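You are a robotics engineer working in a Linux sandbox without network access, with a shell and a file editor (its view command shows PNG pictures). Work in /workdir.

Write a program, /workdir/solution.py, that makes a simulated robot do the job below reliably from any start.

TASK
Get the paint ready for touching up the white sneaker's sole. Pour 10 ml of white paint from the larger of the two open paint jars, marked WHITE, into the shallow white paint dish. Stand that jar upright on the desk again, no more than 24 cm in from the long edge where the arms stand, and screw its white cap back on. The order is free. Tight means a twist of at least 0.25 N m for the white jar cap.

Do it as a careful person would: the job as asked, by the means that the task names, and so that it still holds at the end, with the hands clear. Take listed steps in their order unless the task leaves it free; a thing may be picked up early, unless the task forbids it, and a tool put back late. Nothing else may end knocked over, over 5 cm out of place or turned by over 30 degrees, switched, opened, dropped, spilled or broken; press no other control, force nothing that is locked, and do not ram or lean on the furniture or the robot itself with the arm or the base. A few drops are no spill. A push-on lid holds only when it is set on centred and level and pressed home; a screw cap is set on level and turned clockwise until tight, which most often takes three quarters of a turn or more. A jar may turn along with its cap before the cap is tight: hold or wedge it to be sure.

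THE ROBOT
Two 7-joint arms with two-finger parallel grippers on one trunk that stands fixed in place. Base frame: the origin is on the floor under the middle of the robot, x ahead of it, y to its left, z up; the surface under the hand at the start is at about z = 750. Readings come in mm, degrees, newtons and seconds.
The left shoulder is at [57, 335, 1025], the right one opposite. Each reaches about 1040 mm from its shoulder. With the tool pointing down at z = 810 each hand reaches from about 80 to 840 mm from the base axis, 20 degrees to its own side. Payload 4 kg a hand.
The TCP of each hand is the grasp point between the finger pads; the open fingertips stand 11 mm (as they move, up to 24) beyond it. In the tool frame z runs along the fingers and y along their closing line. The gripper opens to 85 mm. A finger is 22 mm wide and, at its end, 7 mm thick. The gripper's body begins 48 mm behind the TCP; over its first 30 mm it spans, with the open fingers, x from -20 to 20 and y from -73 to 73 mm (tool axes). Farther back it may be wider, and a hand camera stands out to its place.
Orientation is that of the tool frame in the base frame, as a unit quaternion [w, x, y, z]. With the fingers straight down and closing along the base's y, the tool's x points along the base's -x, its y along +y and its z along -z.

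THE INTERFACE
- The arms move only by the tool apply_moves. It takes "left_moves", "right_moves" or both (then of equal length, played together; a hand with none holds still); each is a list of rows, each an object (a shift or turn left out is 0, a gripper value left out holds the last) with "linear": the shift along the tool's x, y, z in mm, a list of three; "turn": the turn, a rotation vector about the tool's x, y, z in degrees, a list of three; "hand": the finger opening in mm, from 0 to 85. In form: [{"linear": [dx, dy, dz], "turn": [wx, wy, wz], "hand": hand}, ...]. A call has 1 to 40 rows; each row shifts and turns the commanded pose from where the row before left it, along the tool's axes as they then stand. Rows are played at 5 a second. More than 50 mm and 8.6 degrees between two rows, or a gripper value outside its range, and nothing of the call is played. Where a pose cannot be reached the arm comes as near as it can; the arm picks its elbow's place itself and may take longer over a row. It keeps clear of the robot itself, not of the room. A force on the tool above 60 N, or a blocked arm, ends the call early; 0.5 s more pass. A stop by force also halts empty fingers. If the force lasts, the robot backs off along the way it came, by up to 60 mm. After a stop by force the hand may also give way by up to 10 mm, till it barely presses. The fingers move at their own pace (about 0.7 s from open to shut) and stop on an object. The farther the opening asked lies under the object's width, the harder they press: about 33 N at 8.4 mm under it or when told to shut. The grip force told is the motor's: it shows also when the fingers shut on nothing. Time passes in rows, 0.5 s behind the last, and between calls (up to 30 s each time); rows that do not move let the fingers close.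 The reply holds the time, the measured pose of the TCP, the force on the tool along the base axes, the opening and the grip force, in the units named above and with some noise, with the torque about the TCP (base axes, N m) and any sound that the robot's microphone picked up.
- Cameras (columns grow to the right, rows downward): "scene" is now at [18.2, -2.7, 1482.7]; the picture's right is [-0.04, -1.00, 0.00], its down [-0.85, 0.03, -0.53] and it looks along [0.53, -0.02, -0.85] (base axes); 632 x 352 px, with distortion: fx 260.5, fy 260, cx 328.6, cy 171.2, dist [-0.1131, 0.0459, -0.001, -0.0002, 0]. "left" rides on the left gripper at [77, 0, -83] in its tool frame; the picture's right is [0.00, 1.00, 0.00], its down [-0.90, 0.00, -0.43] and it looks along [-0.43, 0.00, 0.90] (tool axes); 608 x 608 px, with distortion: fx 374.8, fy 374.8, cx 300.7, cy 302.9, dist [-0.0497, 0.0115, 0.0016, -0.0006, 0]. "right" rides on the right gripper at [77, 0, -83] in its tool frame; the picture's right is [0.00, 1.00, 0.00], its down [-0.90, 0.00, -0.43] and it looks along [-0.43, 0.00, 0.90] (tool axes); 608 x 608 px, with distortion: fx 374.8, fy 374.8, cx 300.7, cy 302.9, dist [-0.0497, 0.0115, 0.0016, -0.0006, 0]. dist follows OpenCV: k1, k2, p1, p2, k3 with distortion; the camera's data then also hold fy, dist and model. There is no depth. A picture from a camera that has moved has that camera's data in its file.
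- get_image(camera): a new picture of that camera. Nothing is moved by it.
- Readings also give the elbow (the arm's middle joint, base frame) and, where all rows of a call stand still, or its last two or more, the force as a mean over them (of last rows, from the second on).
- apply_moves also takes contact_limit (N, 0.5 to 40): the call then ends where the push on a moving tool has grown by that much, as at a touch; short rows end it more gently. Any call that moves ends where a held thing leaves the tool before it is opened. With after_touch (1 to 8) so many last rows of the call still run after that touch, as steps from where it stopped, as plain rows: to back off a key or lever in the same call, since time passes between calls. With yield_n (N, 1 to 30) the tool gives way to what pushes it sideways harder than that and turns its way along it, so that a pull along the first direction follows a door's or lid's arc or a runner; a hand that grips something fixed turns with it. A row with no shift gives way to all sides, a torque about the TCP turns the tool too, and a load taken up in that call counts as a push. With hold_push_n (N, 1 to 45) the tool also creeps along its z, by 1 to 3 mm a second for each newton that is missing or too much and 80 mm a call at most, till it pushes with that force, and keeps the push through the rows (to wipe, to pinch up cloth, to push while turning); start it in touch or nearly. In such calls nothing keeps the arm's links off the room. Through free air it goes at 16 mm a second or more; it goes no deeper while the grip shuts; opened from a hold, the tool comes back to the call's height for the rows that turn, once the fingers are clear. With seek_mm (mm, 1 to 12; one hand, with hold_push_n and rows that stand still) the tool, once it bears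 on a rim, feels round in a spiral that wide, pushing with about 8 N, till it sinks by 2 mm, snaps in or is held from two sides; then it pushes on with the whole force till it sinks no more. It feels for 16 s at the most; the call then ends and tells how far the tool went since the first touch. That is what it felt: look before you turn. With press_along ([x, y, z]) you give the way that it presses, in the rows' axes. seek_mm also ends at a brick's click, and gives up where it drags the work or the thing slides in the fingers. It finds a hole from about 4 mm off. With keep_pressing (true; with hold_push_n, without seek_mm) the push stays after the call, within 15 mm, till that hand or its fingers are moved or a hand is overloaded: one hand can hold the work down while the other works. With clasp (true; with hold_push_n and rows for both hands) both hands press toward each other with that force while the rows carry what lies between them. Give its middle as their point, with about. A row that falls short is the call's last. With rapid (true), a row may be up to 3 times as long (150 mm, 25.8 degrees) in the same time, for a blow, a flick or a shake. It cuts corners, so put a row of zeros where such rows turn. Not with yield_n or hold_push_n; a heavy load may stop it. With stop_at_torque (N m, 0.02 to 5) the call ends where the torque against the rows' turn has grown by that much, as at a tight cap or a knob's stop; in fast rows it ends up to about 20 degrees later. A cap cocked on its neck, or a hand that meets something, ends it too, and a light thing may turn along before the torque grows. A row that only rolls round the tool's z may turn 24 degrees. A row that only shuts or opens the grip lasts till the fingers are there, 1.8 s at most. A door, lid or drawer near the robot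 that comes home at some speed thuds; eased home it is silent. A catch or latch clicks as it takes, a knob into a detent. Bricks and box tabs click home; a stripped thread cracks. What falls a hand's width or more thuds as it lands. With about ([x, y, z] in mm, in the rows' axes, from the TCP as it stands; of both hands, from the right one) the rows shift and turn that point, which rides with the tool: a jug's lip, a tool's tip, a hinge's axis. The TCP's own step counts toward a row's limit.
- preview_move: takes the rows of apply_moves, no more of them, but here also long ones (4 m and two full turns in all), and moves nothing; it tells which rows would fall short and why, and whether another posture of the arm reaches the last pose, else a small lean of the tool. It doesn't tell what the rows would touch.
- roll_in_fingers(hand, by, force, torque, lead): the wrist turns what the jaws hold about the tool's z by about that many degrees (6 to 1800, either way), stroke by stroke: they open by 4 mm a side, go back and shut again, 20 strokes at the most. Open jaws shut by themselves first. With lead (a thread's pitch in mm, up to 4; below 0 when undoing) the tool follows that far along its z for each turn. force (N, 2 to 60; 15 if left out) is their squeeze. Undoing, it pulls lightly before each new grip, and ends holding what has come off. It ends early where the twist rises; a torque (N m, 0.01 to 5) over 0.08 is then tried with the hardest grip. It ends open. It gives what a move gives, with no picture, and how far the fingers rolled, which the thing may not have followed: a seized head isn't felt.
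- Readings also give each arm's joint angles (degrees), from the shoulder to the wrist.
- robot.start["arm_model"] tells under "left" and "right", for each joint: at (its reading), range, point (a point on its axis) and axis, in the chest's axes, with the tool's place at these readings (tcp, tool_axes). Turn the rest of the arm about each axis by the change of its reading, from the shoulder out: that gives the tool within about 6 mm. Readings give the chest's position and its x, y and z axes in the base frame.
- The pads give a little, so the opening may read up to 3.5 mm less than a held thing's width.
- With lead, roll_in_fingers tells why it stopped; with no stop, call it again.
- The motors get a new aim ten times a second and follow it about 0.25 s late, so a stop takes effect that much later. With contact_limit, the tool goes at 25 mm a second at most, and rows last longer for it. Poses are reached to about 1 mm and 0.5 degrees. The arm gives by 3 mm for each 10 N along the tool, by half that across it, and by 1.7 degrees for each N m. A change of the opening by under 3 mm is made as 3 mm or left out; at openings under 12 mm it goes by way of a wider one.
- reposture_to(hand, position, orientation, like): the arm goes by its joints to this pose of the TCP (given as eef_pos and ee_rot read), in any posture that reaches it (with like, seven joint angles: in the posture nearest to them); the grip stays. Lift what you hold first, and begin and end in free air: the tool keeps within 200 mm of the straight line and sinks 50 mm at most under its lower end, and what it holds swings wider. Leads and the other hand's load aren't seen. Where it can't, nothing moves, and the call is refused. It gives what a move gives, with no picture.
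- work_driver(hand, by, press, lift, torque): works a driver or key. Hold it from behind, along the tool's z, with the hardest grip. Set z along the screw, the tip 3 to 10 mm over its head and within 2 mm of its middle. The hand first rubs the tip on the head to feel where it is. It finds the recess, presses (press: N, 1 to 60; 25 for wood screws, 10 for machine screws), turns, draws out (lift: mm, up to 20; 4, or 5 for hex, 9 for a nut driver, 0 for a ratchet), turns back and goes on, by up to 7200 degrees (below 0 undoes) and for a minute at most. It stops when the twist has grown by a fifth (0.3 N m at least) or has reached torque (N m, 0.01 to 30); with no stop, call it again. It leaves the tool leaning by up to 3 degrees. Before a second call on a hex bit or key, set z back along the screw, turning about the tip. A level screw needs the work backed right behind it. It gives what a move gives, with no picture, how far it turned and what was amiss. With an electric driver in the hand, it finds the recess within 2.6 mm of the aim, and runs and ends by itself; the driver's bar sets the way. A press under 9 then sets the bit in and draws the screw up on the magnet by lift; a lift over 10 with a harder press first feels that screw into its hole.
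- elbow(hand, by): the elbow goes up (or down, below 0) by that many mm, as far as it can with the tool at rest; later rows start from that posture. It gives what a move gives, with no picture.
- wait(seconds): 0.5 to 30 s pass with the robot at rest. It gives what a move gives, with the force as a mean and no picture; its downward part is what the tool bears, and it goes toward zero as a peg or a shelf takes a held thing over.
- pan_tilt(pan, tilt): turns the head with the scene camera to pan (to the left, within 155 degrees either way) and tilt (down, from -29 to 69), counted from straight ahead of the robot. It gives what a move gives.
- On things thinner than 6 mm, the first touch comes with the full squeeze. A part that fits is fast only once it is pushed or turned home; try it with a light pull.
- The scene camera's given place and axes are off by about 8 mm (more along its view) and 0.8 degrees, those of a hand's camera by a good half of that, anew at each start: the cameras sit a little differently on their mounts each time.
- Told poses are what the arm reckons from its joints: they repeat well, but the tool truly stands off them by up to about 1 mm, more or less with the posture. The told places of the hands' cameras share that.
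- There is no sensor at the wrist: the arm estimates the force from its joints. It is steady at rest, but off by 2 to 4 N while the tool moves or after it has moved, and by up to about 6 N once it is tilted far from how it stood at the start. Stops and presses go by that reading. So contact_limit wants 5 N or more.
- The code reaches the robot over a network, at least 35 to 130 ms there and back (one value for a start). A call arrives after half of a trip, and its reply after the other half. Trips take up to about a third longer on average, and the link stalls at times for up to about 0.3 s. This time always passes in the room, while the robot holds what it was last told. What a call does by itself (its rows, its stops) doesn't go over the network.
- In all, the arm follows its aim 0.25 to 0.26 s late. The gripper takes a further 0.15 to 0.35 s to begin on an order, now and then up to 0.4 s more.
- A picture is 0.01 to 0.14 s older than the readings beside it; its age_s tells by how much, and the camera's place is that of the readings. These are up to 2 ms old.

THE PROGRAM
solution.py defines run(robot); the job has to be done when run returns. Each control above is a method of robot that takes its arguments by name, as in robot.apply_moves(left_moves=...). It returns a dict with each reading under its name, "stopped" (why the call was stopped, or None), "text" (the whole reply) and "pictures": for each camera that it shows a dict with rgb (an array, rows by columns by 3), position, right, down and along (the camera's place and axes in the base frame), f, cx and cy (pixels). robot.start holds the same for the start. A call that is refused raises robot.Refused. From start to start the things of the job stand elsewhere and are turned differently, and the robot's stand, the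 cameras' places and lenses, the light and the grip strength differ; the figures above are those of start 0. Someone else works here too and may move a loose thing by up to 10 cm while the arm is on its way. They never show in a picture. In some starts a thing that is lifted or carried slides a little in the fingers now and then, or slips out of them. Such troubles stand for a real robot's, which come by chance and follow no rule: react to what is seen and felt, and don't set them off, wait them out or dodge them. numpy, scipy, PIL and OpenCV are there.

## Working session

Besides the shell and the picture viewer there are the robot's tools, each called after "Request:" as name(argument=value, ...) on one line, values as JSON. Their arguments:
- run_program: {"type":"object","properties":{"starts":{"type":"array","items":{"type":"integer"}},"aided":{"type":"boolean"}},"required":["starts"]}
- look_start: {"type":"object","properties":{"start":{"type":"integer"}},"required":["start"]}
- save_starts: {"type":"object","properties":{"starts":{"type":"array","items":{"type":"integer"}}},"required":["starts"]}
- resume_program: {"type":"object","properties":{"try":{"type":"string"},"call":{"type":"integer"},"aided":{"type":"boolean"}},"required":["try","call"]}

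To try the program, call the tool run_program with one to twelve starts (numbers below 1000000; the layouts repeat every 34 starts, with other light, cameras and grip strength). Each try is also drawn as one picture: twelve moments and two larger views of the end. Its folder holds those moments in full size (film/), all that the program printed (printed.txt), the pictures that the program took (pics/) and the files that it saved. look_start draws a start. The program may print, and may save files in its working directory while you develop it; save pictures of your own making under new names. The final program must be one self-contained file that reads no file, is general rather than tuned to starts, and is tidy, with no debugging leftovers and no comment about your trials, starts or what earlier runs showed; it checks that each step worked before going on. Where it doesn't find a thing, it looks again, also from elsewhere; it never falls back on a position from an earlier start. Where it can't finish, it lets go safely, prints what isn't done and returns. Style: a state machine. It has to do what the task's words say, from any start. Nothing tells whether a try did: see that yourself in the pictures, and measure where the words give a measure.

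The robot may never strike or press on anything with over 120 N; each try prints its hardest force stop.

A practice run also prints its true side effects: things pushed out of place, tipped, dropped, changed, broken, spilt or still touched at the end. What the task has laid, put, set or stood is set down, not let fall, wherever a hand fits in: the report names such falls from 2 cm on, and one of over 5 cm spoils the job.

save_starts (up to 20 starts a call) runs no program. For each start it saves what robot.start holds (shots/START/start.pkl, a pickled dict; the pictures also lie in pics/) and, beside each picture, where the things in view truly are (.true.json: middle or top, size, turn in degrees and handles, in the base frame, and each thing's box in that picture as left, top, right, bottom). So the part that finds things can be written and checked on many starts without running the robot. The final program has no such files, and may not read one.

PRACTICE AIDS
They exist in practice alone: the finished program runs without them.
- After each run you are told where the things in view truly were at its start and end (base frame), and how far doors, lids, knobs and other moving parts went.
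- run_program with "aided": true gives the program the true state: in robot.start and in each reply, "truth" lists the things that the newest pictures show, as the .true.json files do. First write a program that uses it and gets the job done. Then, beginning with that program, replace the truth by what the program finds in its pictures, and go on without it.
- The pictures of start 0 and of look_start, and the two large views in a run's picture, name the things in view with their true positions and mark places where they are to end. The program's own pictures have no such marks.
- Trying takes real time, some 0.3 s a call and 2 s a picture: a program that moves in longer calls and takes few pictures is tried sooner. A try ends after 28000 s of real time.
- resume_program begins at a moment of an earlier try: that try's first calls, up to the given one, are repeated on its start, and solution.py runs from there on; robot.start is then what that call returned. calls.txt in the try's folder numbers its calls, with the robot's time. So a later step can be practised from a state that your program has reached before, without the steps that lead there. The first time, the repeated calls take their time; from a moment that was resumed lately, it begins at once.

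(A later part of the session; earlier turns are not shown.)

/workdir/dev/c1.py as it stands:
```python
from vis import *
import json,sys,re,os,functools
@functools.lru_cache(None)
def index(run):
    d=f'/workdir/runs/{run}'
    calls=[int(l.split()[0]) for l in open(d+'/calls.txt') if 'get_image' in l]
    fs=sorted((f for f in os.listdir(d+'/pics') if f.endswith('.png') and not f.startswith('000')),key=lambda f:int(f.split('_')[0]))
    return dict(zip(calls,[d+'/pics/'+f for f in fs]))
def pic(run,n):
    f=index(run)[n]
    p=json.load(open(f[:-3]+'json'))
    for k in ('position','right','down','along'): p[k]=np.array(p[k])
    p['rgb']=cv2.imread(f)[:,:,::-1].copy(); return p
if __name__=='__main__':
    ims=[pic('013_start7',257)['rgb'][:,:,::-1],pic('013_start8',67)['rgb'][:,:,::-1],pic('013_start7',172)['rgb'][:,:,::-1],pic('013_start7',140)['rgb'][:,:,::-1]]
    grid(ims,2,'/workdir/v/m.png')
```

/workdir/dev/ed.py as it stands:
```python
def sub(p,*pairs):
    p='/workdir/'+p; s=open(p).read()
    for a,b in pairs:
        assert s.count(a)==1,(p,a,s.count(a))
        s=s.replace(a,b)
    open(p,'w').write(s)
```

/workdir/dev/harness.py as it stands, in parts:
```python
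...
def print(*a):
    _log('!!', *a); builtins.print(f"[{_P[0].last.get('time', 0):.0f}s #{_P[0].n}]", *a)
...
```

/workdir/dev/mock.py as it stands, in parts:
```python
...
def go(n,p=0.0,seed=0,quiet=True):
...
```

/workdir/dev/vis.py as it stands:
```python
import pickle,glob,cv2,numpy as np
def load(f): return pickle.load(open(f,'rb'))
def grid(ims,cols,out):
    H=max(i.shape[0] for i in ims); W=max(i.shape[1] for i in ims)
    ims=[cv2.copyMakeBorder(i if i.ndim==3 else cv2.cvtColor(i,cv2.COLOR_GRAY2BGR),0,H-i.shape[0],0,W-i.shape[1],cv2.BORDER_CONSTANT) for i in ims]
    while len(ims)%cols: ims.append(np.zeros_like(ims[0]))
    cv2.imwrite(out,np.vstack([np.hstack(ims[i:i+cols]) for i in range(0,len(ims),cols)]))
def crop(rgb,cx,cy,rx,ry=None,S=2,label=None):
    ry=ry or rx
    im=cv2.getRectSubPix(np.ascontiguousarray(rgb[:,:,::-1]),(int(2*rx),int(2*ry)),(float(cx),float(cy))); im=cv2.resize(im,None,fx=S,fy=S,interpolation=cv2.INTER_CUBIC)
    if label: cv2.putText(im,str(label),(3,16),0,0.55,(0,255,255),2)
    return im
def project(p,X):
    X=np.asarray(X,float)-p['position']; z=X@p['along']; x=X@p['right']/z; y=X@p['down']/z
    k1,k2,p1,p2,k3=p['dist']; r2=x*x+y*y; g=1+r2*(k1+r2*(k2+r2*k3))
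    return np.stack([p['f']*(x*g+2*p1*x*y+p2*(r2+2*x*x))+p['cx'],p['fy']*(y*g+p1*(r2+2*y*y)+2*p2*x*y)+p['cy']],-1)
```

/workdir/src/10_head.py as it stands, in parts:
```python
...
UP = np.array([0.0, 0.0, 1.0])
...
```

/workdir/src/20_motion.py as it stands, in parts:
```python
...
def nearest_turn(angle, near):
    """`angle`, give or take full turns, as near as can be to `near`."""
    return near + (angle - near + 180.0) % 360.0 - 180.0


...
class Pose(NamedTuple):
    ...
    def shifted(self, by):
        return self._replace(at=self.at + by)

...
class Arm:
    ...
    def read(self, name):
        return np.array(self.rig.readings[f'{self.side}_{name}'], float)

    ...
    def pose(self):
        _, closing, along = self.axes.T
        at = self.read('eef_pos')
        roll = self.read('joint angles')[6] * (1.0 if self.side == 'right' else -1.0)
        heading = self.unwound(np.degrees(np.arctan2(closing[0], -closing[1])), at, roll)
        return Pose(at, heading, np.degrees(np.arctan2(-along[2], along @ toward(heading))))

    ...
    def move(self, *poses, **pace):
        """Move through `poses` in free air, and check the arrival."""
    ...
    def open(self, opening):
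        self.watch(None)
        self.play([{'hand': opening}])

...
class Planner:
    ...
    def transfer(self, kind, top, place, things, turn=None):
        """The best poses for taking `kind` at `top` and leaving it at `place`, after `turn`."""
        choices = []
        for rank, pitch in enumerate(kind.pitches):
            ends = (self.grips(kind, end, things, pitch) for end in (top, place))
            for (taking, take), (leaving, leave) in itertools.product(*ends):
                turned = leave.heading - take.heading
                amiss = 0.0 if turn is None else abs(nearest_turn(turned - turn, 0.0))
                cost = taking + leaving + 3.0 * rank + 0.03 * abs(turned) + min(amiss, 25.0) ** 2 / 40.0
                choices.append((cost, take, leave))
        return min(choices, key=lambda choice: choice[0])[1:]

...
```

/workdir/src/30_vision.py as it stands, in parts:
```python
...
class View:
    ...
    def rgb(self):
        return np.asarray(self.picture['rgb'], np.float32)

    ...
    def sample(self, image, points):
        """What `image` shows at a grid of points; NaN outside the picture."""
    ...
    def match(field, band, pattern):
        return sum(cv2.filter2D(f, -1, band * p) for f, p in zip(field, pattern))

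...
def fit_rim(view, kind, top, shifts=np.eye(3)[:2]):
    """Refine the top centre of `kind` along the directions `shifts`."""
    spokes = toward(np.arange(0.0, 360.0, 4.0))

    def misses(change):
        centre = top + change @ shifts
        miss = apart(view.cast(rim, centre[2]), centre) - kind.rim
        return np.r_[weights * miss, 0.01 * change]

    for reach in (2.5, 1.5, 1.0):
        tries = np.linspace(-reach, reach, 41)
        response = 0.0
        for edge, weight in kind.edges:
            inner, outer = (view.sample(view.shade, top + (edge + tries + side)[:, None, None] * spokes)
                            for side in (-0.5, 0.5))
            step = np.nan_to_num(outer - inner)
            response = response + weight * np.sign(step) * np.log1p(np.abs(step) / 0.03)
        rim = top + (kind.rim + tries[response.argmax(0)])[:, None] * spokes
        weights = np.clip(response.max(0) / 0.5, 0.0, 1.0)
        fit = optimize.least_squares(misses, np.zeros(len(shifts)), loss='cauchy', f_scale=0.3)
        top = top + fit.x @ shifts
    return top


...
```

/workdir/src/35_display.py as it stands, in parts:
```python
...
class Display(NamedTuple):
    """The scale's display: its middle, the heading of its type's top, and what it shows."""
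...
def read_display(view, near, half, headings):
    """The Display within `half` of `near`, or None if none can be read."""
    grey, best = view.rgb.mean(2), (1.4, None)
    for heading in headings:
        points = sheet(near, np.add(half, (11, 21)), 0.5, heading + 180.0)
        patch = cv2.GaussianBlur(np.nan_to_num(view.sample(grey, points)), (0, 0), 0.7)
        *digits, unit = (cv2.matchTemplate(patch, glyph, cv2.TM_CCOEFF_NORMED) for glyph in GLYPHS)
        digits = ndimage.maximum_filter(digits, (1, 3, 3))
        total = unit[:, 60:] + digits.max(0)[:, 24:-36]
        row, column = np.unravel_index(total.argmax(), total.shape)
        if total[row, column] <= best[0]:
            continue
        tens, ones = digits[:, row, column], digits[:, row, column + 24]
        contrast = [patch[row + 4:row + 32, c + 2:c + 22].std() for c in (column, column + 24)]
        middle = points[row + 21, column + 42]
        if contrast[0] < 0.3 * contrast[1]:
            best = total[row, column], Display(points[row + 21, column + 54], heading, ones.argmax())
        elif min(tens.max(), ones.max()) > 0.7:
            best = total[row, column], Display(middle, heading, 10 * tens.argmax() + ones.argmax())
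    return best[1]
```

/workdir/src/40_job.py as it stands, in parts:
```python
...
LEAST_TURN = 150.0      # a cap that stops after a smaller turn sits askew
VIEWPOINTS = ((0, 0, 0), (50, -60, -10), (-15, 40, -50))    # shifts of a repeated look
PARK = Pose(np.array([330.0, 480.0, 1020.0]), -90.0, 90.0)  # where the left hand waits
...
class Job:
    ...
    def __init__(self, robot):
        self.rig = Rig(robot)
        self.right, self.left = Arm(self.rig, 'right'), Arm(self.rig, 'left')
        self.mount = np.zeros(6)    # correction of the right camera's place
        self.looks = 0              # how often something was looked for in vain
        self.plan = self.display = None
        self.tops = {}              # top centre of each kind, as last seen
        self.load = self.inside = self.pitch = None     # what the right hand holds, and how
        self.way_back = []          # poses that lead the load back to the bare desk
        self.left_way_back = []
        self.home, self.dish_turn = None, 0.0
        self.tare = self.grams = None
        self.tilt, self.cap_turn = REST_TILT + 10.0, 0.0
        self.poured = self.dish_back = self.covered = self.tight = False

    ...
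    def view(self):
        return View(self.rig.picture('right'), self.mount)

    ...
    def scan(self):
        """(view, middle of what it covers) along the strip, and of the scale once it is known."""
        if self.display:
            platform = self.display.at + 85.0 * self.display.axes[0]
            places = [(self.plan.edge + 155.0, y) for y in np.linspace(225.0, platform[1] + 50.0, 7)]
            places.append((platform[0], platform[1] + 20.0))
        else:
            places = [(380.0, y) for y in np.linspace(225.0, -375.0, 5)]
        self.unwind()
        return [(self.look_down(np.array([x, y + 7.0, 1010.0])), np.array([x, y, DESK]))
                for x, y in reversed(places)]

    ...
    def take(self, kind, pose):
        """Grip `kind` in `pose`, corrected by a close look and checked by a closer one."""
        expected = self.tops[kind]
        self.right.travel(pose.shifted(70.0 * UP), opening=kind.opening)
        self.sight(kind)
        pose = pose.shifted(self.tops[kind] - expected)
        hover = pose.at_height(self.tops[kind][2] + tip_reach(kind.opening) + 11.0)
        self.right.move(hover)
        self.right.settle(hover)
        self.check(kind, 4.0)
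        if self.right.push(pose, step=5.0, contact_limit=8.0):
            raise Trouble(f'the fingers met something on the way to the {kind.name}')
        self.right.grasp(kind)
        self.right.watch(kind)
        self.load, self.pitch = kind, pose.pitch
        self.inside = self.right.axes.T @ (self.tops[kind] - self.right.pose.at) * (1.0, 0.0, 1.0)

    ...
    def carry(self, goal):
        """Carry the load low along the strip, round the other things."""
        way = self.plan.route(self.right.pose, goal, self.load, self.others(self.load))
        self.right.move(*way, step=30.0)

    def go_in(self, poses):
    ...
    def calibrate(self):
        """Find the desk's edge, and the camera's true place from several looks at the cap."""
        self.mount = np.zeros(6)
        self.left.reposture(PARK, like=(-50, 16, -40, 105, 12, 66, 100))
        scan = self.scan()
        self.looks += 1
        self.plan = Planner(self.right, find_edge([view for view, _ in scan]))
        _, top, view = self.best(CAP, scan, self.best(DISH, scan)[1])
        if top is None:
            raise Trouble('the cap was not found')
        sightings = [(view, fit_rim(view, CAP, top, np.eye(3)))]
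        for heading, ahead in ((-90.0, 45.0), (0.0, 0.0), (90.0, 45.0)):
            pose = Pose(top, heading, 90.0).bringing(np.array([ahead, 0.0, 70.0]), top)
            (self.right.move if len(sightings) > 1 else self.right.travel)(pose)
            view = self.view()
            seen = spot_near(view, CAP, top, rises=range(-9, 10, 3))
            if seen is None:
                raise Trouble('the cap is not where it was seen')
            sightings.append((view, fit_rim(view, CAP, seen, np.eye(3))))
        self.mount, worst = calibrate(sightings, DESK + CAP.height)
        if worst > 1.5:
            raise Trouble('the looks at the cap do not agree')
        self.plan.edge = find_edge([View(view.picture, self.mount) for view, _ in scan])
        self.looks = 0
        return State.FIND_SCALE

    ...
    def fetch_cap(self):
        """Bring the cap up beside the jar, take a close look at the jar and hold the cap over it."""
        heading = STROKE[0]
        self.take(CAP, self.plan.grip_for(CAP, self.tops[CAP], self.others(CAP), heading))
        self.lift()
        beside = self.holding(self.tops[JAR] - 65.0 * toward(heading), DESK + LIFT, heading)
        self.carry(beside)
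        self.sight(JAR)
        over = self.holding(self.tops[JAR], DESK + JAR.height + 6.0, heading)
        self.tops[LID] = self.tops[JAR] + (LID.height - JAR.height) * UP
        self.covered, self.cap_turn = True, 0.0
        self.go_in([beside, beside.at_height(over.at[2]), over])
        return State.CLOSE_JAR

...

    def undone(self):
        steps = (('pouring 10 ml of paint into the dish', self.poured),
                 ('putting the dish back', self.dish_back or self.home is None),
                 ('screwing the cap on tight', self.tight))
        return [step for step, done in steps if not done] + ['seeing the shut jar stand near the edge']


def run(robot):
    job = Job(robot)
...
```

```bash
cd /workdir; grep -A40 '!! DISH_HOME' runs/021_start219/log.txt | grep -v pic | cut -c1-150; cd dev; cat > t1.py <<'E'
from c1 import *
ims=[pic('021_start219',n)['rgb'][:,:,::-1].copy() for n in (166,170)]
for im,n in zip(ims,(166,170)):
    p=pic('021_start219',n)
    a=np.radians(np.arange(0,360,15)); X=np.array([635.9,-754,797])+34.7*np.c_[np.cos(a),np.sin(a),0*a]
    for u,v in project(p,X): cv2.circle(im,(int(u),int(v)),1,(0,0,255),-1)
grid(ims,2,'/workdir/v/m.png')
E
python3 t1.py
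```

```text
!! DISH_HOME: the dish is not where it was seen
== recover 256.5
#171 238.8 r n1 [635.8, -753.9, 819.7] -149.7 109.8 w 85.2 0.1 F [-0.7, -3.6, 0.2] Tz -0.08 J [-51, 67, -20, 41, -1, 68, -106] 
#172 240.7 r n3 [635.0, -753.6, 889.0] -149.7 109.9 w 85.2 0.0 F [-1.6, -0.3, 0.3] Tz -0.04 J [-51, 63, -22, 37, 0, 75, -108] 
#173 242.0 r n3 [599.5, -727.5, 950.8] -149.7 90.3 w 85.2 0.2 F [-0.3, -1.3, -0.3] Tz -0.13 J [-39, 58, -12, 31, 10, 92, -116] 
== survey 256.5
#174 245.3 r n13 [449.3, -199.2, 1050.0] -89.9 89.8 w 85.2 0.0 F [1.8, -1.7, 1.2] Tz -0.05 J [-9, 18, -37, 88, 11, 78, -120] 
#175 246.5 r n0 [449.8, -200.6, 1049.3] -90.2 89.8 w 85.2 0.0 F [-0.7, -1.3, 0.5] Tz -0.13 J [-3, 17, -28, 88, 8, 77, -116] 
#176 249.9 r n13 [567.8, -736.1, 998.9] -90.1 90.3 w 85.2 0.1 F [0.2, -2.5, 0.1] Tz -0.23 J [-42, 54, -13, 30, 10, 96, -55] 
#178 251.9 r n3 [463.9, -803.5, 1001.4] -89.8 89.7 w 85.2 0.0 F [-0.1, -1.8, -0.7] Tz -0.07 J [-54, 47, -13, 44, 10, 89, -45] 
#180 254.2 r n4 [460.0, -643.3, 999.9] -90.0 90.3 w 85.2 0.1 F [-0.5, -0.9, 0.5] Tz -0.26 J [-48, 30, -16, 75, 8, 76, -58] 
#182 255.7 r n4 [461.1, -478.7, 999.4] -90.2 89.7 w 85.2 0.1 F [-0.5, 0.0, 2.3] Tz -0.19 J [-35, 20, -20, 92, 7, 69, -77] 
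#184 257.1 r n4 [461.0, -316.5, 1000.4] -89.7 90.0 w 85.2 0.1 F [-0.4, -0.7, 0.7] Tz -0.16 J [-18, 17, -25, 96, 8, 68, -100] 
#186 258.8 r n4 [461.4, -153.4, 1000.0] -90.2 90.1 w 85.2 0.1 F [-0.4, -1.3, 1.4] Tz -0.12 J [4, 23, -28, 90, 11, 71, -124] 
#188 260.6 r n4 [462.0, 9.2, 999.7] -89.8 90.2 w 85.2 0.0 F [-1.5, -1.0, 0.0] Tz 0.06 J [25, 34, -28, 72, 16, 78, -142] 
#190 262.2 r n4 [461.2, 171.1, 999.9] -90.0 89.6 w 85.2 0.0 F [-0.5, 0.1, 1.3] Tz -0.08 J [46, 53, -22, 34, 18, 96, -148] 
   best dish 0.73 [637.5, -752.6, 797.0] 
   best jar 0.81 [325.5, 171.0, 792.0] 
   best cap 0.89 [381.5, 79.2, 762.0] 
== dish_home 256.5
#192 269.3 r n23 [638.0, -750.1, 855.9] -150.0 110.1 w 85.2 0.1 F [-2.1, -1.8, 0.7] Tz -0.01 J [-49, 63, -16, 41, -6, 71, -106] 
   spot dish 0.73
   check dish [0.0, 1.0, 0.0]
   sight dish [637.7, -751.6, 797.0] 
#194 270.2 r n1 [637.8, -752.8, 821.7] -150.0 110.2 w 85.2 0.1 F [-1.2, -1.6, 0.0] Tz -0.1 J [-49, 66, -15, 42, -6, 67, -104] 
#195 271.8 r n1 [636.1, -751.1, 816.2] -149.9 110.1 w 85.2 0.0 F [-1.7, -1.6, 0.3] Tz -0.03 J [-49, 66, -15, 43, -6, 67, -104] 
#196 272.6 r n1 [638.0, -751.8, 819.7] -149.9 109.5 w 85.2 0.1 F [-1.7, -1.0, 0.2] Tz -0.07 J [-49, 66, -15, 43, -6, 67, -105] 
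   spot dish 0.69
   check dish [0.0, 0.0, 0.0]
#198 274.7 r n7 [637.4, -751.1, 789.1] -150.2 110.3 w 85.2 0.0 F [-0.3, 0.0, 0.4] Tz -0.08 J [-50, 68, -17, 44, -5, 63, -104] 
#199 276.4 r n1 [637.8, -752.1, 789.4] -150.2 110.3 w 71.6 44.8 F [-0.6, -0.6, 0.1] Tz -0.06 J [-50, 68, -17, 44, -5, 64, -104] 
```

View /workdir/v/m.png

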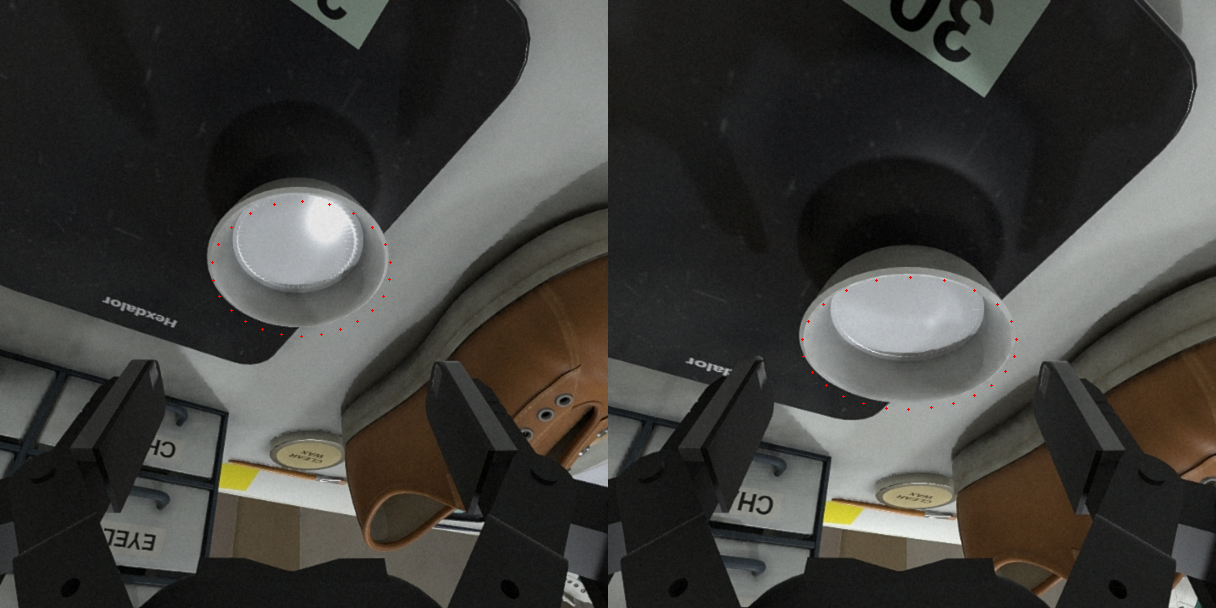

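```bash
cd /workdir; python3 - <<'E'
import glob,re,ast,numpy as np,collections
D=collections.defaultdict(list)
for f in sorted(glob.glob('runs/02[01]_*/log.txt')+glob.glob('runs/019_*/log.txt')):
    L=open(f).read().splitlines()
    for i,l in enumerate(L):
        m=re.match(r'\s+check (.*?) (\[.*\])',l)
        if m and not L[i+1].strip().startswith('sight'):
            D[m[1]].append(round(float(np.hypot(*ast.literal_eval(m[2])[:2])),1))
for k,v in D.items(): print(k,v)
E
python3 - <<'E'
import json,glob
a=[json.load(open(f)).get('age_s') for f in glob.glob('/workdir/runs/021_start219/pics/*right.json')]
print(a[:20])
E
grep -A22 '== close_jar' runs/021_start220/log.txt | cut -c1-170
```

```text
dish [0.0, 1.0, 1.4, 1.0, 0.0, 1.0, 0.0, 0.0, 0.0, 1.0, 2.2, 2.0, 1.0, 0.0, 0.0, 1.4, 1.4, 0.0, 0.0, 1.0, 0.0, 0.0, 0.0, 0.0, 0.0, 0.0, 1.0, 0.0, 0.0, 1.4, 0.0]
jar [2.2, 1.4, 1.0, 0.0, 1.4, 1.0, 0.0, 0.0, 0.0, 0.0, 1.4, 0.0, 1.4, 0.0, 1.0, 0.0, 1.0, 0.0, 0.0, 0.0]
cap [2.0, 1.0, 1.0, 1.4, 1.0, 0.0, 1.0, 0.0, 1.4, 1.0, 0.0, 1.0]
cap on the jar [1.0, 1.0]
[0.127, 0.103, 0.128, 0.1, 0.123, 0.123, 0.101, 0.116, 0.123, 0.128, 0.127, 0.127, 0.119, 0.123, 0.101, 0.133, 0.116, 0.12, 0.133, 0.132]
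== close_jar 203.2
#432 585.0 l n10 [312.3, 150.2, 796.7] -90.0 21.7 w 70.4 0.0 F [7.1, -1.7, 7.3] Tz -0.84 J [-57, 79, -44, 134, -40, 19, 162] 
#433 588.8 l n15 [312.5, 81.2, 771.3] -90.0 22.0 w 70.4 0.1 F [6.2, -4.0, 4.5] Tz -0.76 J [-52, 95, -54, 135, -17, -2, 138] 
#434 589.5 l n1 [311.2, 81.4, 772.4] -90.0 22.1 w 70.4 0.1 F [6.4, -3.0, 4.6] Tz -0.82 J [-52, 95, -54, 135, -17, -1, 137] 
#435 590.3 l n1 [312.2, 80.4, 772.4] -90.0 22.1 w 70.4 0.0 F [8.1, -3.3, 5.4] Tz -1.04 J [-52, 95, -54, 135, -17, -2, 138] 
#436 592.3 l n1 [311.9, 80.3, 772.6] -90.0 22.0 w 40.4 43.7 F [7.7, -2.3, 6.6] Tz -1.0 J [-52, 95, -54, 135, -17, -2, 138] 
#437 594.5 r n12 [312.2, 69.6, 820.8] -62.1 90.1 w 43.2 42.9 F [-0.3, 0.8, 0.8] Tz -0.07 J [33, 44, -39, 98, 35, 50, -149] stopped in row 8 (right hand): the force on the
#438 598.5 r n3 [313.5, 68.2, 814.4] -62.0 90.5 w 43.2 43.0 F [1.6, 2.0, 1.6] Tz -0.16 J [33, 45, -38, 98, 34, 49, -149] stopped in row 3 (right hand): it sank and bears 
#439 601.5 r n8 [312.9, 68.1, 814.0] -117.8 90.2 w 43.2 43.0 F [-2.5, -0.4, 5.2] Tz -0.03 J [55, 38, -3, 100, 2, 42, -176] 
   cap_turn 56 twist 0.41
#440 603.0 r n1 [312.7, 67.9, 814.1] -117.8 90.1 w 52.0 0.0 F [-0.2, 0.8, 1.7] Tz -0.12 J [55, 38, -3, 100, 1, 42, -176] 
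#441 605.6 r n10 [314.4, 68.3, 811.4] -62.1 89.8 w 52.0 0.1 F [-0.3, 2.5, 2.0] Tz 0.0 J [53, 39, -7, 99, 7, 42, -126] 
#442 606.3 r n1 [313.3, 68.3, 813.5] -62.2 89.9 w 52.0 0.0 F [0.8, 1.8, 0.3] Tz -0.13 J [53, 39, -7, 99, 7, 42, -126] 
#443 608.0 r n1 [313.0, 68.3, 813.6] -62.3 89.7 w 43.6 43.2 F [-1.0, 1.2, 3.2] Tz -0.17 J [53, 39, -7, 99, 7, 43, -126] 
#444 610.5 r n8 [312.2, 68.5, 812.9] -117.7 89.8 w 43.6 43.0 F [-2.9, -0.2, 4.8] Tz -0.08 J [64, 38, 9, 100, -8, 43, -168] 
   cap_turn 111 twist 0.3
#445 612.1 r n1 [312.1, 68.5, 813.0] -117.7 89.7 w 52.4 0.2 F [-0.7, 0.5, -0.1] Tz -0.18 J [63, 38, 9, 100, -9, 43, -167] 
#446 614.8 r n11 [315.0, 68.4, 811.7] -62.3 89.8 w 52.4 0.0 F [0.5, 1.6, 1.2] Tz 0.01 J [56, 38, -2, 100, 2, 42, -121] 
#447 615.6 r n1 [312.9, 68.0, 812.3] -62.2 89.9 w 52.4 0.0 F [-0.3, 3.0, 1.1] Tz -0.04 J [57, 38, -2, 100, 2, 42, -121] 
#448 616.3 r n1 [314.3, 68.2, 813.4] -62.3 90.2 w 52.4 0.1 F [0.6, 1.9, 2.2] Tz -0.1 J [56, 38, -2, 99, 1, 42, -121] 
#449 618.0 r n1 [313.9, 68.2, 813.7] -61.8 90.1 w 42.8 42.9 F [-1.3, 0.0, 3.0] Tz -0.1 J [56, 38, -2, 99, 1, 43, -120] 
#450 620.1 r n8 [312.4, 68.0, 813.1] -117.9 89.8 w 42.8 43.1 F [-2.7, -0.4, 5.7] Tz -0.04 J [66, 39, 14, 100, -14, 44, -163] 
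   cap_turn 167 twist 0.3
```

```bash
cd /workdir; cat dev/ed.py; cat build.sh; cp -r src dev/src_021; awk 'length>100{print FILENAME": "FNR": "length}' src/*.py; python3 -m pyflakes --version 2>&1 | head -1; cat src/*.py > /tmp/all.py; python3 - <<'E'
import ast,re
s=open('/tmp/all.py').read(); t=ast.parse(s)
names=set()
for n in ast.walk(t):
    if isinstance(n,(ast.FunctionDef,ast.ClassDef)): names.add(n.name)
    if isinstance(n,ast.Name) and isinstance(n.ctx,ast.Store): names.add(n.id)
    if isinstance(n,ast.Attribute) and isinstance(n.ctx,ast.Store): names.add(n.attr)
    if isinstance(n,ast.alias): names.add(n.asname or n.name)
    if isinstance(n,ast.arg): names.add(n.arg)
print([n for n in names if len(re.findall(r'\b'+n+r'\b',s))<2])
E
```

```text
def sub(p,*pairs):
    p='/workdir/'+p; s=open(p).read()
    for a,b in pairs:
        assert s.count(a)==1,(p,a,s.count(a))
        s=s.replace(a,b)
    open(p,'w').write(s)
#!/bin/sh
cd /workdir
if [ "$1" = dev ]; then cat src/*.py dev/harness.py > solution.py; else cat src/*.py > solution.py; fi
python3 -c "import ast,sys; exec(open('solution.py').read())" && python3 -m pyflakes solution.py 2>/dev/null; wc -l solution.py
src/20_motion.py: 283: 104
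src/30_vision.py: 141: 104
src/35_display.py: 88: 101
src/40_job.py: 75: 101
src/40_job.py: 394: 101
src/40_job.py: 506: 103
python3.13: No module named pyflakes
['run']
```

```bash
cd /workdir/dev; cat > e.py <<'E'
from ed import sub
sub('src/20_motion.py',
("""                turned = leave.heading - take.heading
                amiss = 0.0 if turn is None else abs(nearest_turn(turned - turn, 0.0))
                cost = taking + leaving + 3.0 * rank + 0.03 * abs(turned) + min(amiss, 25.0) ** 2 / 40.0
""","""                turned = leave.heading - take.heading
                cost = taking + leaving + 3.0 * rank + 0.03 * abs(turned)
                if turn is not None:
                    cost += min(abs(nearest_turn(turned - turn, 0.0)), 25.0) ** 2 / 40.0
"""))
sub('src/30_vision.py',
("""            inner, outer = (view.sample(view.shade, top + (edge + tries + side)[:, None, None] * spokes)
                            for side in (-0.5, 0.5))
""","""            radii = (edge + tries)[:, None, None]
            inner, outer = (view.sample(view.shade, top + (radii + side) * spokes)
                            for side in (-0.5, 0.5))
"""))
sub('src/35_display.py',
("""    grey, best = view.rgb.mean(2), (1.4, None)
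""","""    grey, best, display = view.rgb.mean(2), 1.4, None
"""),
("""        if total[row, column] <= best[0]:
""","""        if total[row, column] <= best:
"""),
("""        middle = points[row + 21, column + 42]
        if contrast[0] < 0.3 * contrast[1]:
            best = total[row, column], Display(points[row + 21, column + 54], heading, ones.argmax())
        elif min(tens.max(), ones.max()) > 0.7:
            best = total[row, column], Display(middle, heading, 10 * tens.argmax() + ones.argmax())
    return best[1]
""","""        if contrast[0] < 0.3 * contrast[1]:
            middle, grams = column + 54, ones.argmax()
        elif min(tens.max(), ones.max()) > 0.7:
            middle, grams = column + 42, 10 * tens.argmax() + ones.argmax()
        else:
            continue
        best, display = total[row, column], Display(points[row + 21, middle], heading, grams)
    return display
"""))
sub('src/40_job.py',
("VIEWPOINTS = ((0, 0, 0), (50, -60, -10), (-15, 40, -50))","VIEWPOINTS = ((0, 0, 0), (-15, 40, -50), (50, -60, -10))"),
("""        self.looks = 0              # how often something was looked for in vain
""","""        self.looks = 0              # looks in vain since the last thing was found and taken
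"""),
("""            places = [(self.plan.edge + 155.0, y) for y in np.linspace(225.0, platform[1] + 50.0, 7)]
""","""            middle = self.plan.edge + 155.0
            places = [(middle, y) for y in np.linspace(225.0, platform[1] + 50.0, 7)]
"""),
("""pose.shifted(70.0 * UP), opening=kind.opening)
""","""pose.shifted(70.0 * UP), opening=kind.opening, still=1)
"""),
("""        self.load, self.pitch = kind, pose.pitch
""","""        self.load, self.pitch, self.looks = kind, pose.pitch, 0
"""),
("""        self.right.move(*way, step=30.0)
""","""        self.right.move(*way, step=30.0, still=1)
"""),
("""(self.right.move if len(sightings) > 1 else self.right.travel)(pose)
""","""go = self.right.move if len(sightings) > 1 else self.right.travel
            go(pose, still=1)
"""),
('''"""Bring the cap up beside the jar, take a close look at the jar and hold the cap over it."""''',
 '''"""Bring the cap beside the jar, take a close look at the jar and hold the cap over it."""'''),
("""    def undone(self):
        steps = (('pouring 10 ml of paint into the dish', self.poured),
                 ('putting the dish back', self.dish_back or self.home is None),
                 ('screwing the cap on tight', self.tight))
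        return [step for step, done in steps if not done] + ['seeing the shut jar stand near the edge']
""","""    def undone(self):
        \"\"\"What is left to do, in words.\"\"\"
        steps = (('pouring 10 ml of paint into the dish', self.poured),
                 ('putting the dish back', self.dish_back or self.home is None),
                 ('screwing the cap on tight', self.tight),
                 ('seeing the shut jar stand near the edge', False))
        return [step for step, done in steps if not done]
"""))
E
python3 e.py; cd ..; awk 'length>100{print FILENAME": "FNR": "length}' src/*.py; ./build.sh; cd dev; time python3 mock.py 0.01 | tail -8; grep -h "is not where" ../runs/0*/printed.txt | sed 's/.*\] //' | sort | uniq -c
```

```text
1192 solution.py
26 sim 394s pics 108 cpu 0.6 poured 11.9 jar [ 70. 220.] dish off 0 0 cap 278 span [337. 706.] j7 [-182.  142.]  2 Done: 12 g o
27 sim 441s pics 118 cpu 0.6 poured 11.9 jar [110.  70.] dish off 0 0 cap 278 span [296. 707.] j7 [-175.  130.]  3 Done: 12 g o
28 sim 320s pics 87 cpu 0.5 poured 11.9 jar [ 70. 220.] dish off 0 0 cap 278 span [295. 713.] j7 [-186.  170.]  0 Done: 12 g o
29 sim 420s pics 107 cpu 0.7 poured 11.9 jar [ 70. 170.] dish off 0 0 cap 278 span [304. 704.] j7 [-184.  155.]  2 Done: 12 g o
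30 sim 321s pics 87 cpu 0.5 poured 11.9 jar [ 70. 170.] dish off 0 0 cap 278 span [277. 706.] j7 [-184.  191.]  0 Done: 12 g o
31 sim 360s pics 97 cpu 0.6 poured 11.9 jar [ 70. 220.] dish off 0 0 cap 278 span [294. 704.] j7 [-186.  153.]  1 Done: 12 g o
32 sim 404s pics 108 cpu 0.6 poured 11.9 jar [110.  70.] dish off 0 0 cap 278 span [285. 704.] j7 [-175.  167.]  2 Done: 12 g o
33 sim 312s pics 87 cpu 0.5 poured 11.9 jar [110.  70.] dish off 0 0 cap 278 span [292. 707.] j7 [-171.  178.]  0 Done: 12 g o
      5 CLOSE_JAR: the cap on the jar is not where it was seen
      1 DISH_HOME: the dish is not where it was seen
      7 DISH_TO_SCALE: the dish is not where it was seen
     10 FETCH_CAP: the cap is not where it was seen
      8 POUR: the jar is not where it was seen
      8 STAND_JAR: the jar is not where it was seen
real	0m20.604s
user	0m19.604s
sys	0m1.157s
```

```bash
cd /workdir/dev; python3 mock.py 0.01 | grep -c Done; cat > t2.py <<'E'
from c1 import *
import glob
def mod(files):
    g={}; exec(''.join(open(f).read() for f in sorted(files)),g); return g
A=mod(glob.glob('src_021/*.py')); B=mod(glob.glob('../src/*.py'))
n=same=0
for run in ('021_start205','021_start219'):
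    L=open(f'../runs/{run}/log.txt').read().splitlines()
    for i,l in enumerate(L):
        m=re.match(r'\s+display \((\[.*?\]), (-?\d+), (\d+)\)',l)
        if m and 'pic' in L[i-1]:
            p=pic(run,int(L[i-1].split()[0][1:])); at=np.array(eval(m[1]))
            r=[M['read_display'](M['View'](p,np.zeros(6)),at,(20,24),[int(m[2])]) for M in (A,B)]
            n+=1; same+= (r[0] is None and r[1] is None) or (r[0].grams==r[1].grams==int(m[3]) and np.allclose(r[0].at,r[1].at))
print(n,same)
E
python3 t2.py
```

```text
34
54 54
```

Request:
run_program(starts=[221,222,223,224,225,226,227,229,230,231,232,233])

```text
start 221: the program ran to its end; ended at 379 s after 265 calls; force stops 0; side effects: none; picture: runs/022_start221/film.png
truly, at the start (base frame, mm): white paint jar middle [438.0, -18.0, 771.0], turned -143.0 degrees; white paint dish middle [383.0, -130.0, 764.0], turned -33.0 degrees; bare desk edge top [330.0, -25.0, 750.0], turned 180.0 degrees; yellow paint brush middle [484.0, -369.0, 837.0], turned -178.0 degrees; red paint brush middle [484.0, -382.0, 838.0], turned 179.0 degrees; yellow jar cap middle [484.0, 196.0, 789.0], turned -90.0 degrees; black jar cap middle [486.0, 272.0, 789.0], turned -90.0 degrees; rinsing cup middle [496.0, -213.0, 793.0], turned 180.0 degrees; red jar cap middle [547.0, 216.0, 789.0], turned -90.0 degrees; yellow paint jar middle [484.0, 196.0, 771.0], turned -90.0 degrees; wax dauber middle [492.0, -292.0, 785.0], turned 180.0 degrees; brush pot middle [505.0, -375.0, 800.0], turned 180.0 degrees; white jar cap middle [330.0, 180.0, 756.0], turned 180.0 degrees; black paint jar middle [486.0, 272.0, 771.0], turned -90.0 degrees; red paint jar middle [547.0, 216.0, 771.0], turned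 -90.0 degrees; green jar cap middle [610.0, 228.0, 789.0], turned -90.0 degrees
truly, at the end (base frame, mm): white paint jar middle [315.0, 69.0, 771.0], turned 15.0 degrees; white paint dish middle [384.0, -131.0, 764.0], turned -33.0 degrees; bare desk edge top [330.0, -25.0, 750.0], turned 180.0 degrees; yellow jar cap middle [484.0, 196.0, 789.0], turned -90.0 degrees; black jar cap middle [486.0, 272.0, 789.0], turned -90.0 degrees; white jar cap middle [315.0, 69.0, 789.0], turned -98.0 degrees; yellow paint jar middle [484.0, 196.0, 771.0], turned -90.0 degrees; black paint jar middle [486.0, 272.0, 771.0], turned -90.0 degrees; small spray bottle trigger middle [557.0, 635.0, 930.0], turned to -0.0 degrees (shut 0.0, open 20.0); red jar cap middle [547.0, 216.0, 789.0], turned -90.0 degrees; small spray bottle middle [530.0, 620.0, 862.0], turned -150.0 degrees; red paint jar middle [547.0, 216.0, 771.0], turned -90.0 degrees; sponge middle [520.0, 480.0, 766.0]; green jar cap middle [610.0, 228.0, 789.0], turned -90.0 degrees; green paint jar middle [610.0, 228.0, 771.0], turned -90.0 degrees; folded cleaning cloth middle [555.0, 60.0, 753.0], its own corners [[617.0, 130.0, 751.0], [610.0, 130.0, 753.0], [611.0, 126.0, 754.0], [615.0, 123.0, 756.0]], 27% lying open
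truly, parts that move: small spray bottle trigger turns from 0 (shut) to 20 (open) degrees: -0 at the start, -0 to -0 on the way, -0 at the end; left desk drawer slides from 0 (shut) to 220 (open) mm: 0 at the start, 0 to 0 on the way, 0 at the end; middle desk drawer slides from 0 (shut) to 220 (open) mm: 0 at the start, 0 to 0 on the way, 0 at the end; kitchen scale tare button slides from 0 (shut) to 2 (open) mm: -0 at the start, -0 to -0 on the way, -0 at the end; spare caps drawer slides from 0 (shut) to 120 (open) mm: 0 at the start, 0 to 0 on the way, 0 at the end; wedges drawer slides from 0 (shut) to 120 (open) mm: 0 at the start, 0 to 0 on the way, 0 at the end; eyelets drawer slides from 0 (shut) to 120 (open) mm: 0 at the start, 0 to 0 on the way, 0 at the end; right desk drawer slides from 0 (shut) to 220 (open) mm: 0 at the start, 0 to 0 on the way, 0 at the end
Done: 12 g of paint are in the dish, and the jar is shut tight.

start 222: the program ran to its end; ended at 673 s after 456 calls; force stops 0; side effects: none; picture: runs/022_start222/film.png
truly, at the start (base frame, mm): white paint jar middle [330.0, -141.0, 771.0], turned -129.0 degrees; white paint dish middle [390.0, -259.0, 764.0], turned -165.0 degrees; bare desk edge top [330.0, -125.0, 750.0], turned 180.0 degrees; yellow jar cap middle [484.0, 96.0, 789.0], turned -90.0 degrees; white jar cap middle [330.0, 80.0, 756.0], turned 180.0 degrees; red paint brush middle [484.0, -482.0, 838.0], turned 179.0 degrees; yellow paint jar middle [484.0, 96.0, 771.0], turned -90.0 degrees; yellow paint brush middle [484.0, -469.0, 837.0], turned -178.0 degrees; black jar cap middle [486.0, 172.0, 789.0], turned -90.0 degrees; red jar cap middle [547.0, 116.0, 789.0], turned -90.0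 degrees; black paint jar middle [486.0, 172.0, 771.0], turned -90.0 degrees; red paint jar middle [547.0, 116.0, 771.0], turned -90.0 degrees; folded cleaning cloth middle [555.0, -40.0, 753.0], its own corners [[617.0, 30.0, 751.0], [610.0, 30.0, 753.0], [611.0, 26.0, 754.0], [615.0, 23.0, 756.0]], 27% lying open; brush pot middle [505.0, -475.0, 800.0], turned 180.0 degrees; green jar cap middle [610.0, 128.0, 789.0], turned -90.0 degrees; wax dauber middle [492.0, -392.0, 785.0], turned 180.0 degrees
truly, at the end (base frame, mm): white paint jar middle [275.0, 172.0, 771.0], turned -135.0 degrees; white paint dish middle [326.0, -217.0, 764.0], turned -171.0 degrees; bare desk edge top [330.0, -125.0, 750.0], turned 180.0 degrees; white jar cap middle [275.0, 172.0, 789.0], turned -87.0 degrees; black jar cap middle [486.0, 172.0, 789.0], turned -90.0 degrees; small spray bottle middle [530.0, 520.0, 862.0], turned -150.0 degrees; black paint jar middle [486.0, 172.0, 771.0], turned -90.0 degrees; yellow jar cap middle [484.0, 96.0, 789.0], turned -90.0 degrees; yellow paint jar middle [484.0, 96.0, 771.0], turned -90.0 degrees; red jar cap middle [547.0, 116.0, 789.0], turned -90.0 degrees; sponge middle [520.0, 380.0, 766.0]; red paint jar middle [547.0, 116.0, 771.0], turned -90.0 degrees; water bottle middle [530.0, 670.0, 856.0], turned 180.0 degrees; green jar cap middle [610.0, 128.0, 789.0], turned -90.0 degrees; green paint jar middle [610.0, 128.0, 771.0], turned -90.0 degrees; left desk drawer middle [309.0, 435.0, 633.0], slid to 0.0 (shut 0.0, open 220.0)
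truly, parts that move: left desk drawer slides from 0 (shut) to 220 (open) mm: 0 at the start, 0 to 0 on the way, 0 at the end; middle desk drawer slides from 0 (shut) to 220 (open) mm: 0 at the start, 0 to 0 on the way, 0 at the end; right desk drawer slides from 0 (shut) to 220 (open) mm: 0 at the start, 0 to 0 on the way, 0 at the end; kitchen scale tare button slides from 0 (shut) to 2 (open) mm: -0 at the start, -0 to -0 on the way, -0 at the end; eyelets drawer slides from 0 (shut) to 120 (open) mm: 0 at the start, 0 to 0 on the way, 0 at the end
DISH_TO_SCALE: the dish is not where it was seen
POUR: the jar slipped in the fingers
POUR: the jar slipped in the fingers
POUR: the jar slipped in the fingers
STAND_JAR: the jar slipped in the fingers
DISH_HOME: the dish slipped in the fingers
FETCH_CAP: the cap slipped in the fingers
Done: 12 g of paint are in the dish, and the jar is shut tight.

start 223: the program ran to its end; ended at 606 s after 406 calls; force stops 0; side effects: none; picture: runs/022_start223/film.png
truly, at the start (base frame, mm): white paint jar middle [246.0, -104.0, 771.0], turned 0.0 degrees; white paint dish middle [356.0, -221.0, 764.0], turned -64.0 degrees; bare desk edge top [330.0, -75.0, 750.0], turned 180.0 degrees; red paint brush middle [484.0, -432.0, 838.0], turned 179.0 degrees; yellow paint brush middle [484.0, -419.0, 837.0], turned -178.0 degrees; folded cleaning cloth middle [555.0, 10.0, 753.0], its own corners [[617.0, 80.0, 751.0], [610.0, 80.0, 753.0], [611.0, 76.0, 754.0], [615.0, 73.0, 756.0]], 27% lying open; yellow jar cap middle [484.0, 146.0, 789.0], turned -90.0 degrees; red jar cap middle [547.0, 166.0, 789.0], turned -90.0 degrees; green jar cap middle [610.0, 178.0, 789.0], turned -90.0 degrees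; yellow paint jar middle [484.0, 146.0, 771.0], turned -90.0 degrees; rinsing cup middle [496.0, -263.0, 793.0], turned 180.0 degrees; wax dauber middle [492.0, -342.0, 785.0], turned 180.0 degrees; brush pot middle [505.0, -425.0, 800.0], turned 180.0 degrees; red paint jar middle [547.0, 166.0, 771.0], turned -90.0 degrees; green paint jar middle [610.0, 178.0, 771.0], turned -90.0 degrees; black jar cap middle [486.0, 222.0, 789.0], turned -90.0 degrees
truly, at the end (base frame, mm): white paint jar middle [278.0, 221.0, 771.0], turned -47.0 degrees; white paint dish middle [357.0, -220.0, 764.0], turned -76.0 degrees; bare desk edge top [330.0, -75.0, 750.0], turned 180.0 degrees; white jar cap middle [278.0, 221.0, 789.0], turned -86.0 degrees; black jar cap middle [486.0, 222.0, 789.0], turned -90.0 degrees; yellow jar cap middle [484.0, 146.0, 789.0], turned -90.0 degrees; black paint jar middle [486.0, 222.0, 771.0], turned -90.0 degrees; small spray bottle middle [530.0, 570.0, 862.0], turned -150.0 degrees; yellow paint jar middle [484.0, 146.0, 771.0], turned -90.0 degrees; red jar cap middle [547.0, 166.0, 789.0], turned -90.0 degrees; red paint jar middle [547.0, 166.0, 771.0], turned -90.0 degrees; sponge middle [520.0, 430.0, 766.0]; green jar cap middle [610.0, 178.0, 789.0], turned -90.0 degrees; green paint jar middle [610.0, 178.0, 771.0], turned -90.0 degrees; water bottle middle [530.0, 720.0, 856.0], turned 180.0 degrees; left desk drawer middle [309.0, 485.0, 633.0], slid to 0.0 (shut 0.0, open 220.0)
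truly, parts that move: left desk drawer slides from 0 (shut) to 220 (open) mm: 0 at the start, 0 to 0 on the way, 0 at the end; middle desk drawer slides from 0 (shut) to 220 (open) mm: 0 at the start, 0 to 0 on the way, 0 at the end; kitchen scale tare button slides from 0 (shut) to 2 (open) mm: -0 at the start, -0 to -0 on the way, -0 at the end; spare caps drawer slides from 0 (shut) to 120 (open) mm: 0 at the start, 0 to 0 on the way, 0 at the end; eyelets drawer slides from 0 (shut) to 120 (open) mm: 0 at the start, 0 to 0 on the way, 0 at the end; wedges drawer slides from 0 (shut) to 120 (open) mm: 0 at the start, 0 to 0 on the way, 0 at the end; right desk drawer slides from 0 (shut) to 220 (open) mm: 0 at the start, 0 to 0 on the way, 0 at the end; chalk drawer slides from 0 (shut) to 120 (open) mm: 0 at the start, 0 to 0 on the way, 0 at the end
DISH_TO_SCALE: the dish slipped in the fingers
DISH_TO_SCALE: the dish slipped in the fingers
POUR: the jar slipped in the fingers
POUR: the jar slipped in the fingers
Done: 12 g of paint are in the dish, and the jar is shut tight.

start 224: the program ran to its end; ended at 636 s after 445 calls; force stops 0; side effects: none; picture: runs/022_start224/film.png
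truly, at the start (base frame, mm): white paint jar middle [449.0, -34.0, 771.0], turned -131.0 degrees; white paint dish middle [307.0, -156.0, 764.0], turned -43.0 degrees; bare desk edge top [380.0, -125.0, 750.0], turned -180.0 degrees; yellow jar cap middle [534.0, 96.0, 789.0], turned -90.0 degrees; black jar cap middle [536.0, 172.0, 789.0], turned -90.0 degrees; yellow paint jar middle [534.0, 96.0, 771.0], turned -90.0 degrees; red jar cap middle [597.0, 116.0, 789.0], turned -90.0 degrees; white jar cap middle [380.0, 80.0, 756.0], turned -180.0 degrees; black paint jar middle [536.0, 172.0, 771.0], turned -90.0 degrees; red paint jar middle [597.0, 116.0, 771.0], turned -90.0 degrees; green jar cap middle [660.0, 128.0, 789.0], turned -90.0 degrees; rinsing cup middle [546.0, -313.0, 793.0], turned 180.0 degrees; folded cleaning cloth middle [605.0, -40.0, 753.0], its own corners [[667.0, 30.0, 751.0], [660.0, 31.0, 753.0], [661.0, 27.0, 754.0], [665.0, 23.0, 756.0]], 27% lying open; green paint jar middle [660.0, 128.0, 771.0], turned -90.0 degrees; yellow paint brush middle [534.0, -469.0, 837.0], turned -178.0 degrees; red paint brush middle [535.0, -482.0, 838.0], turned 179.0 degrees
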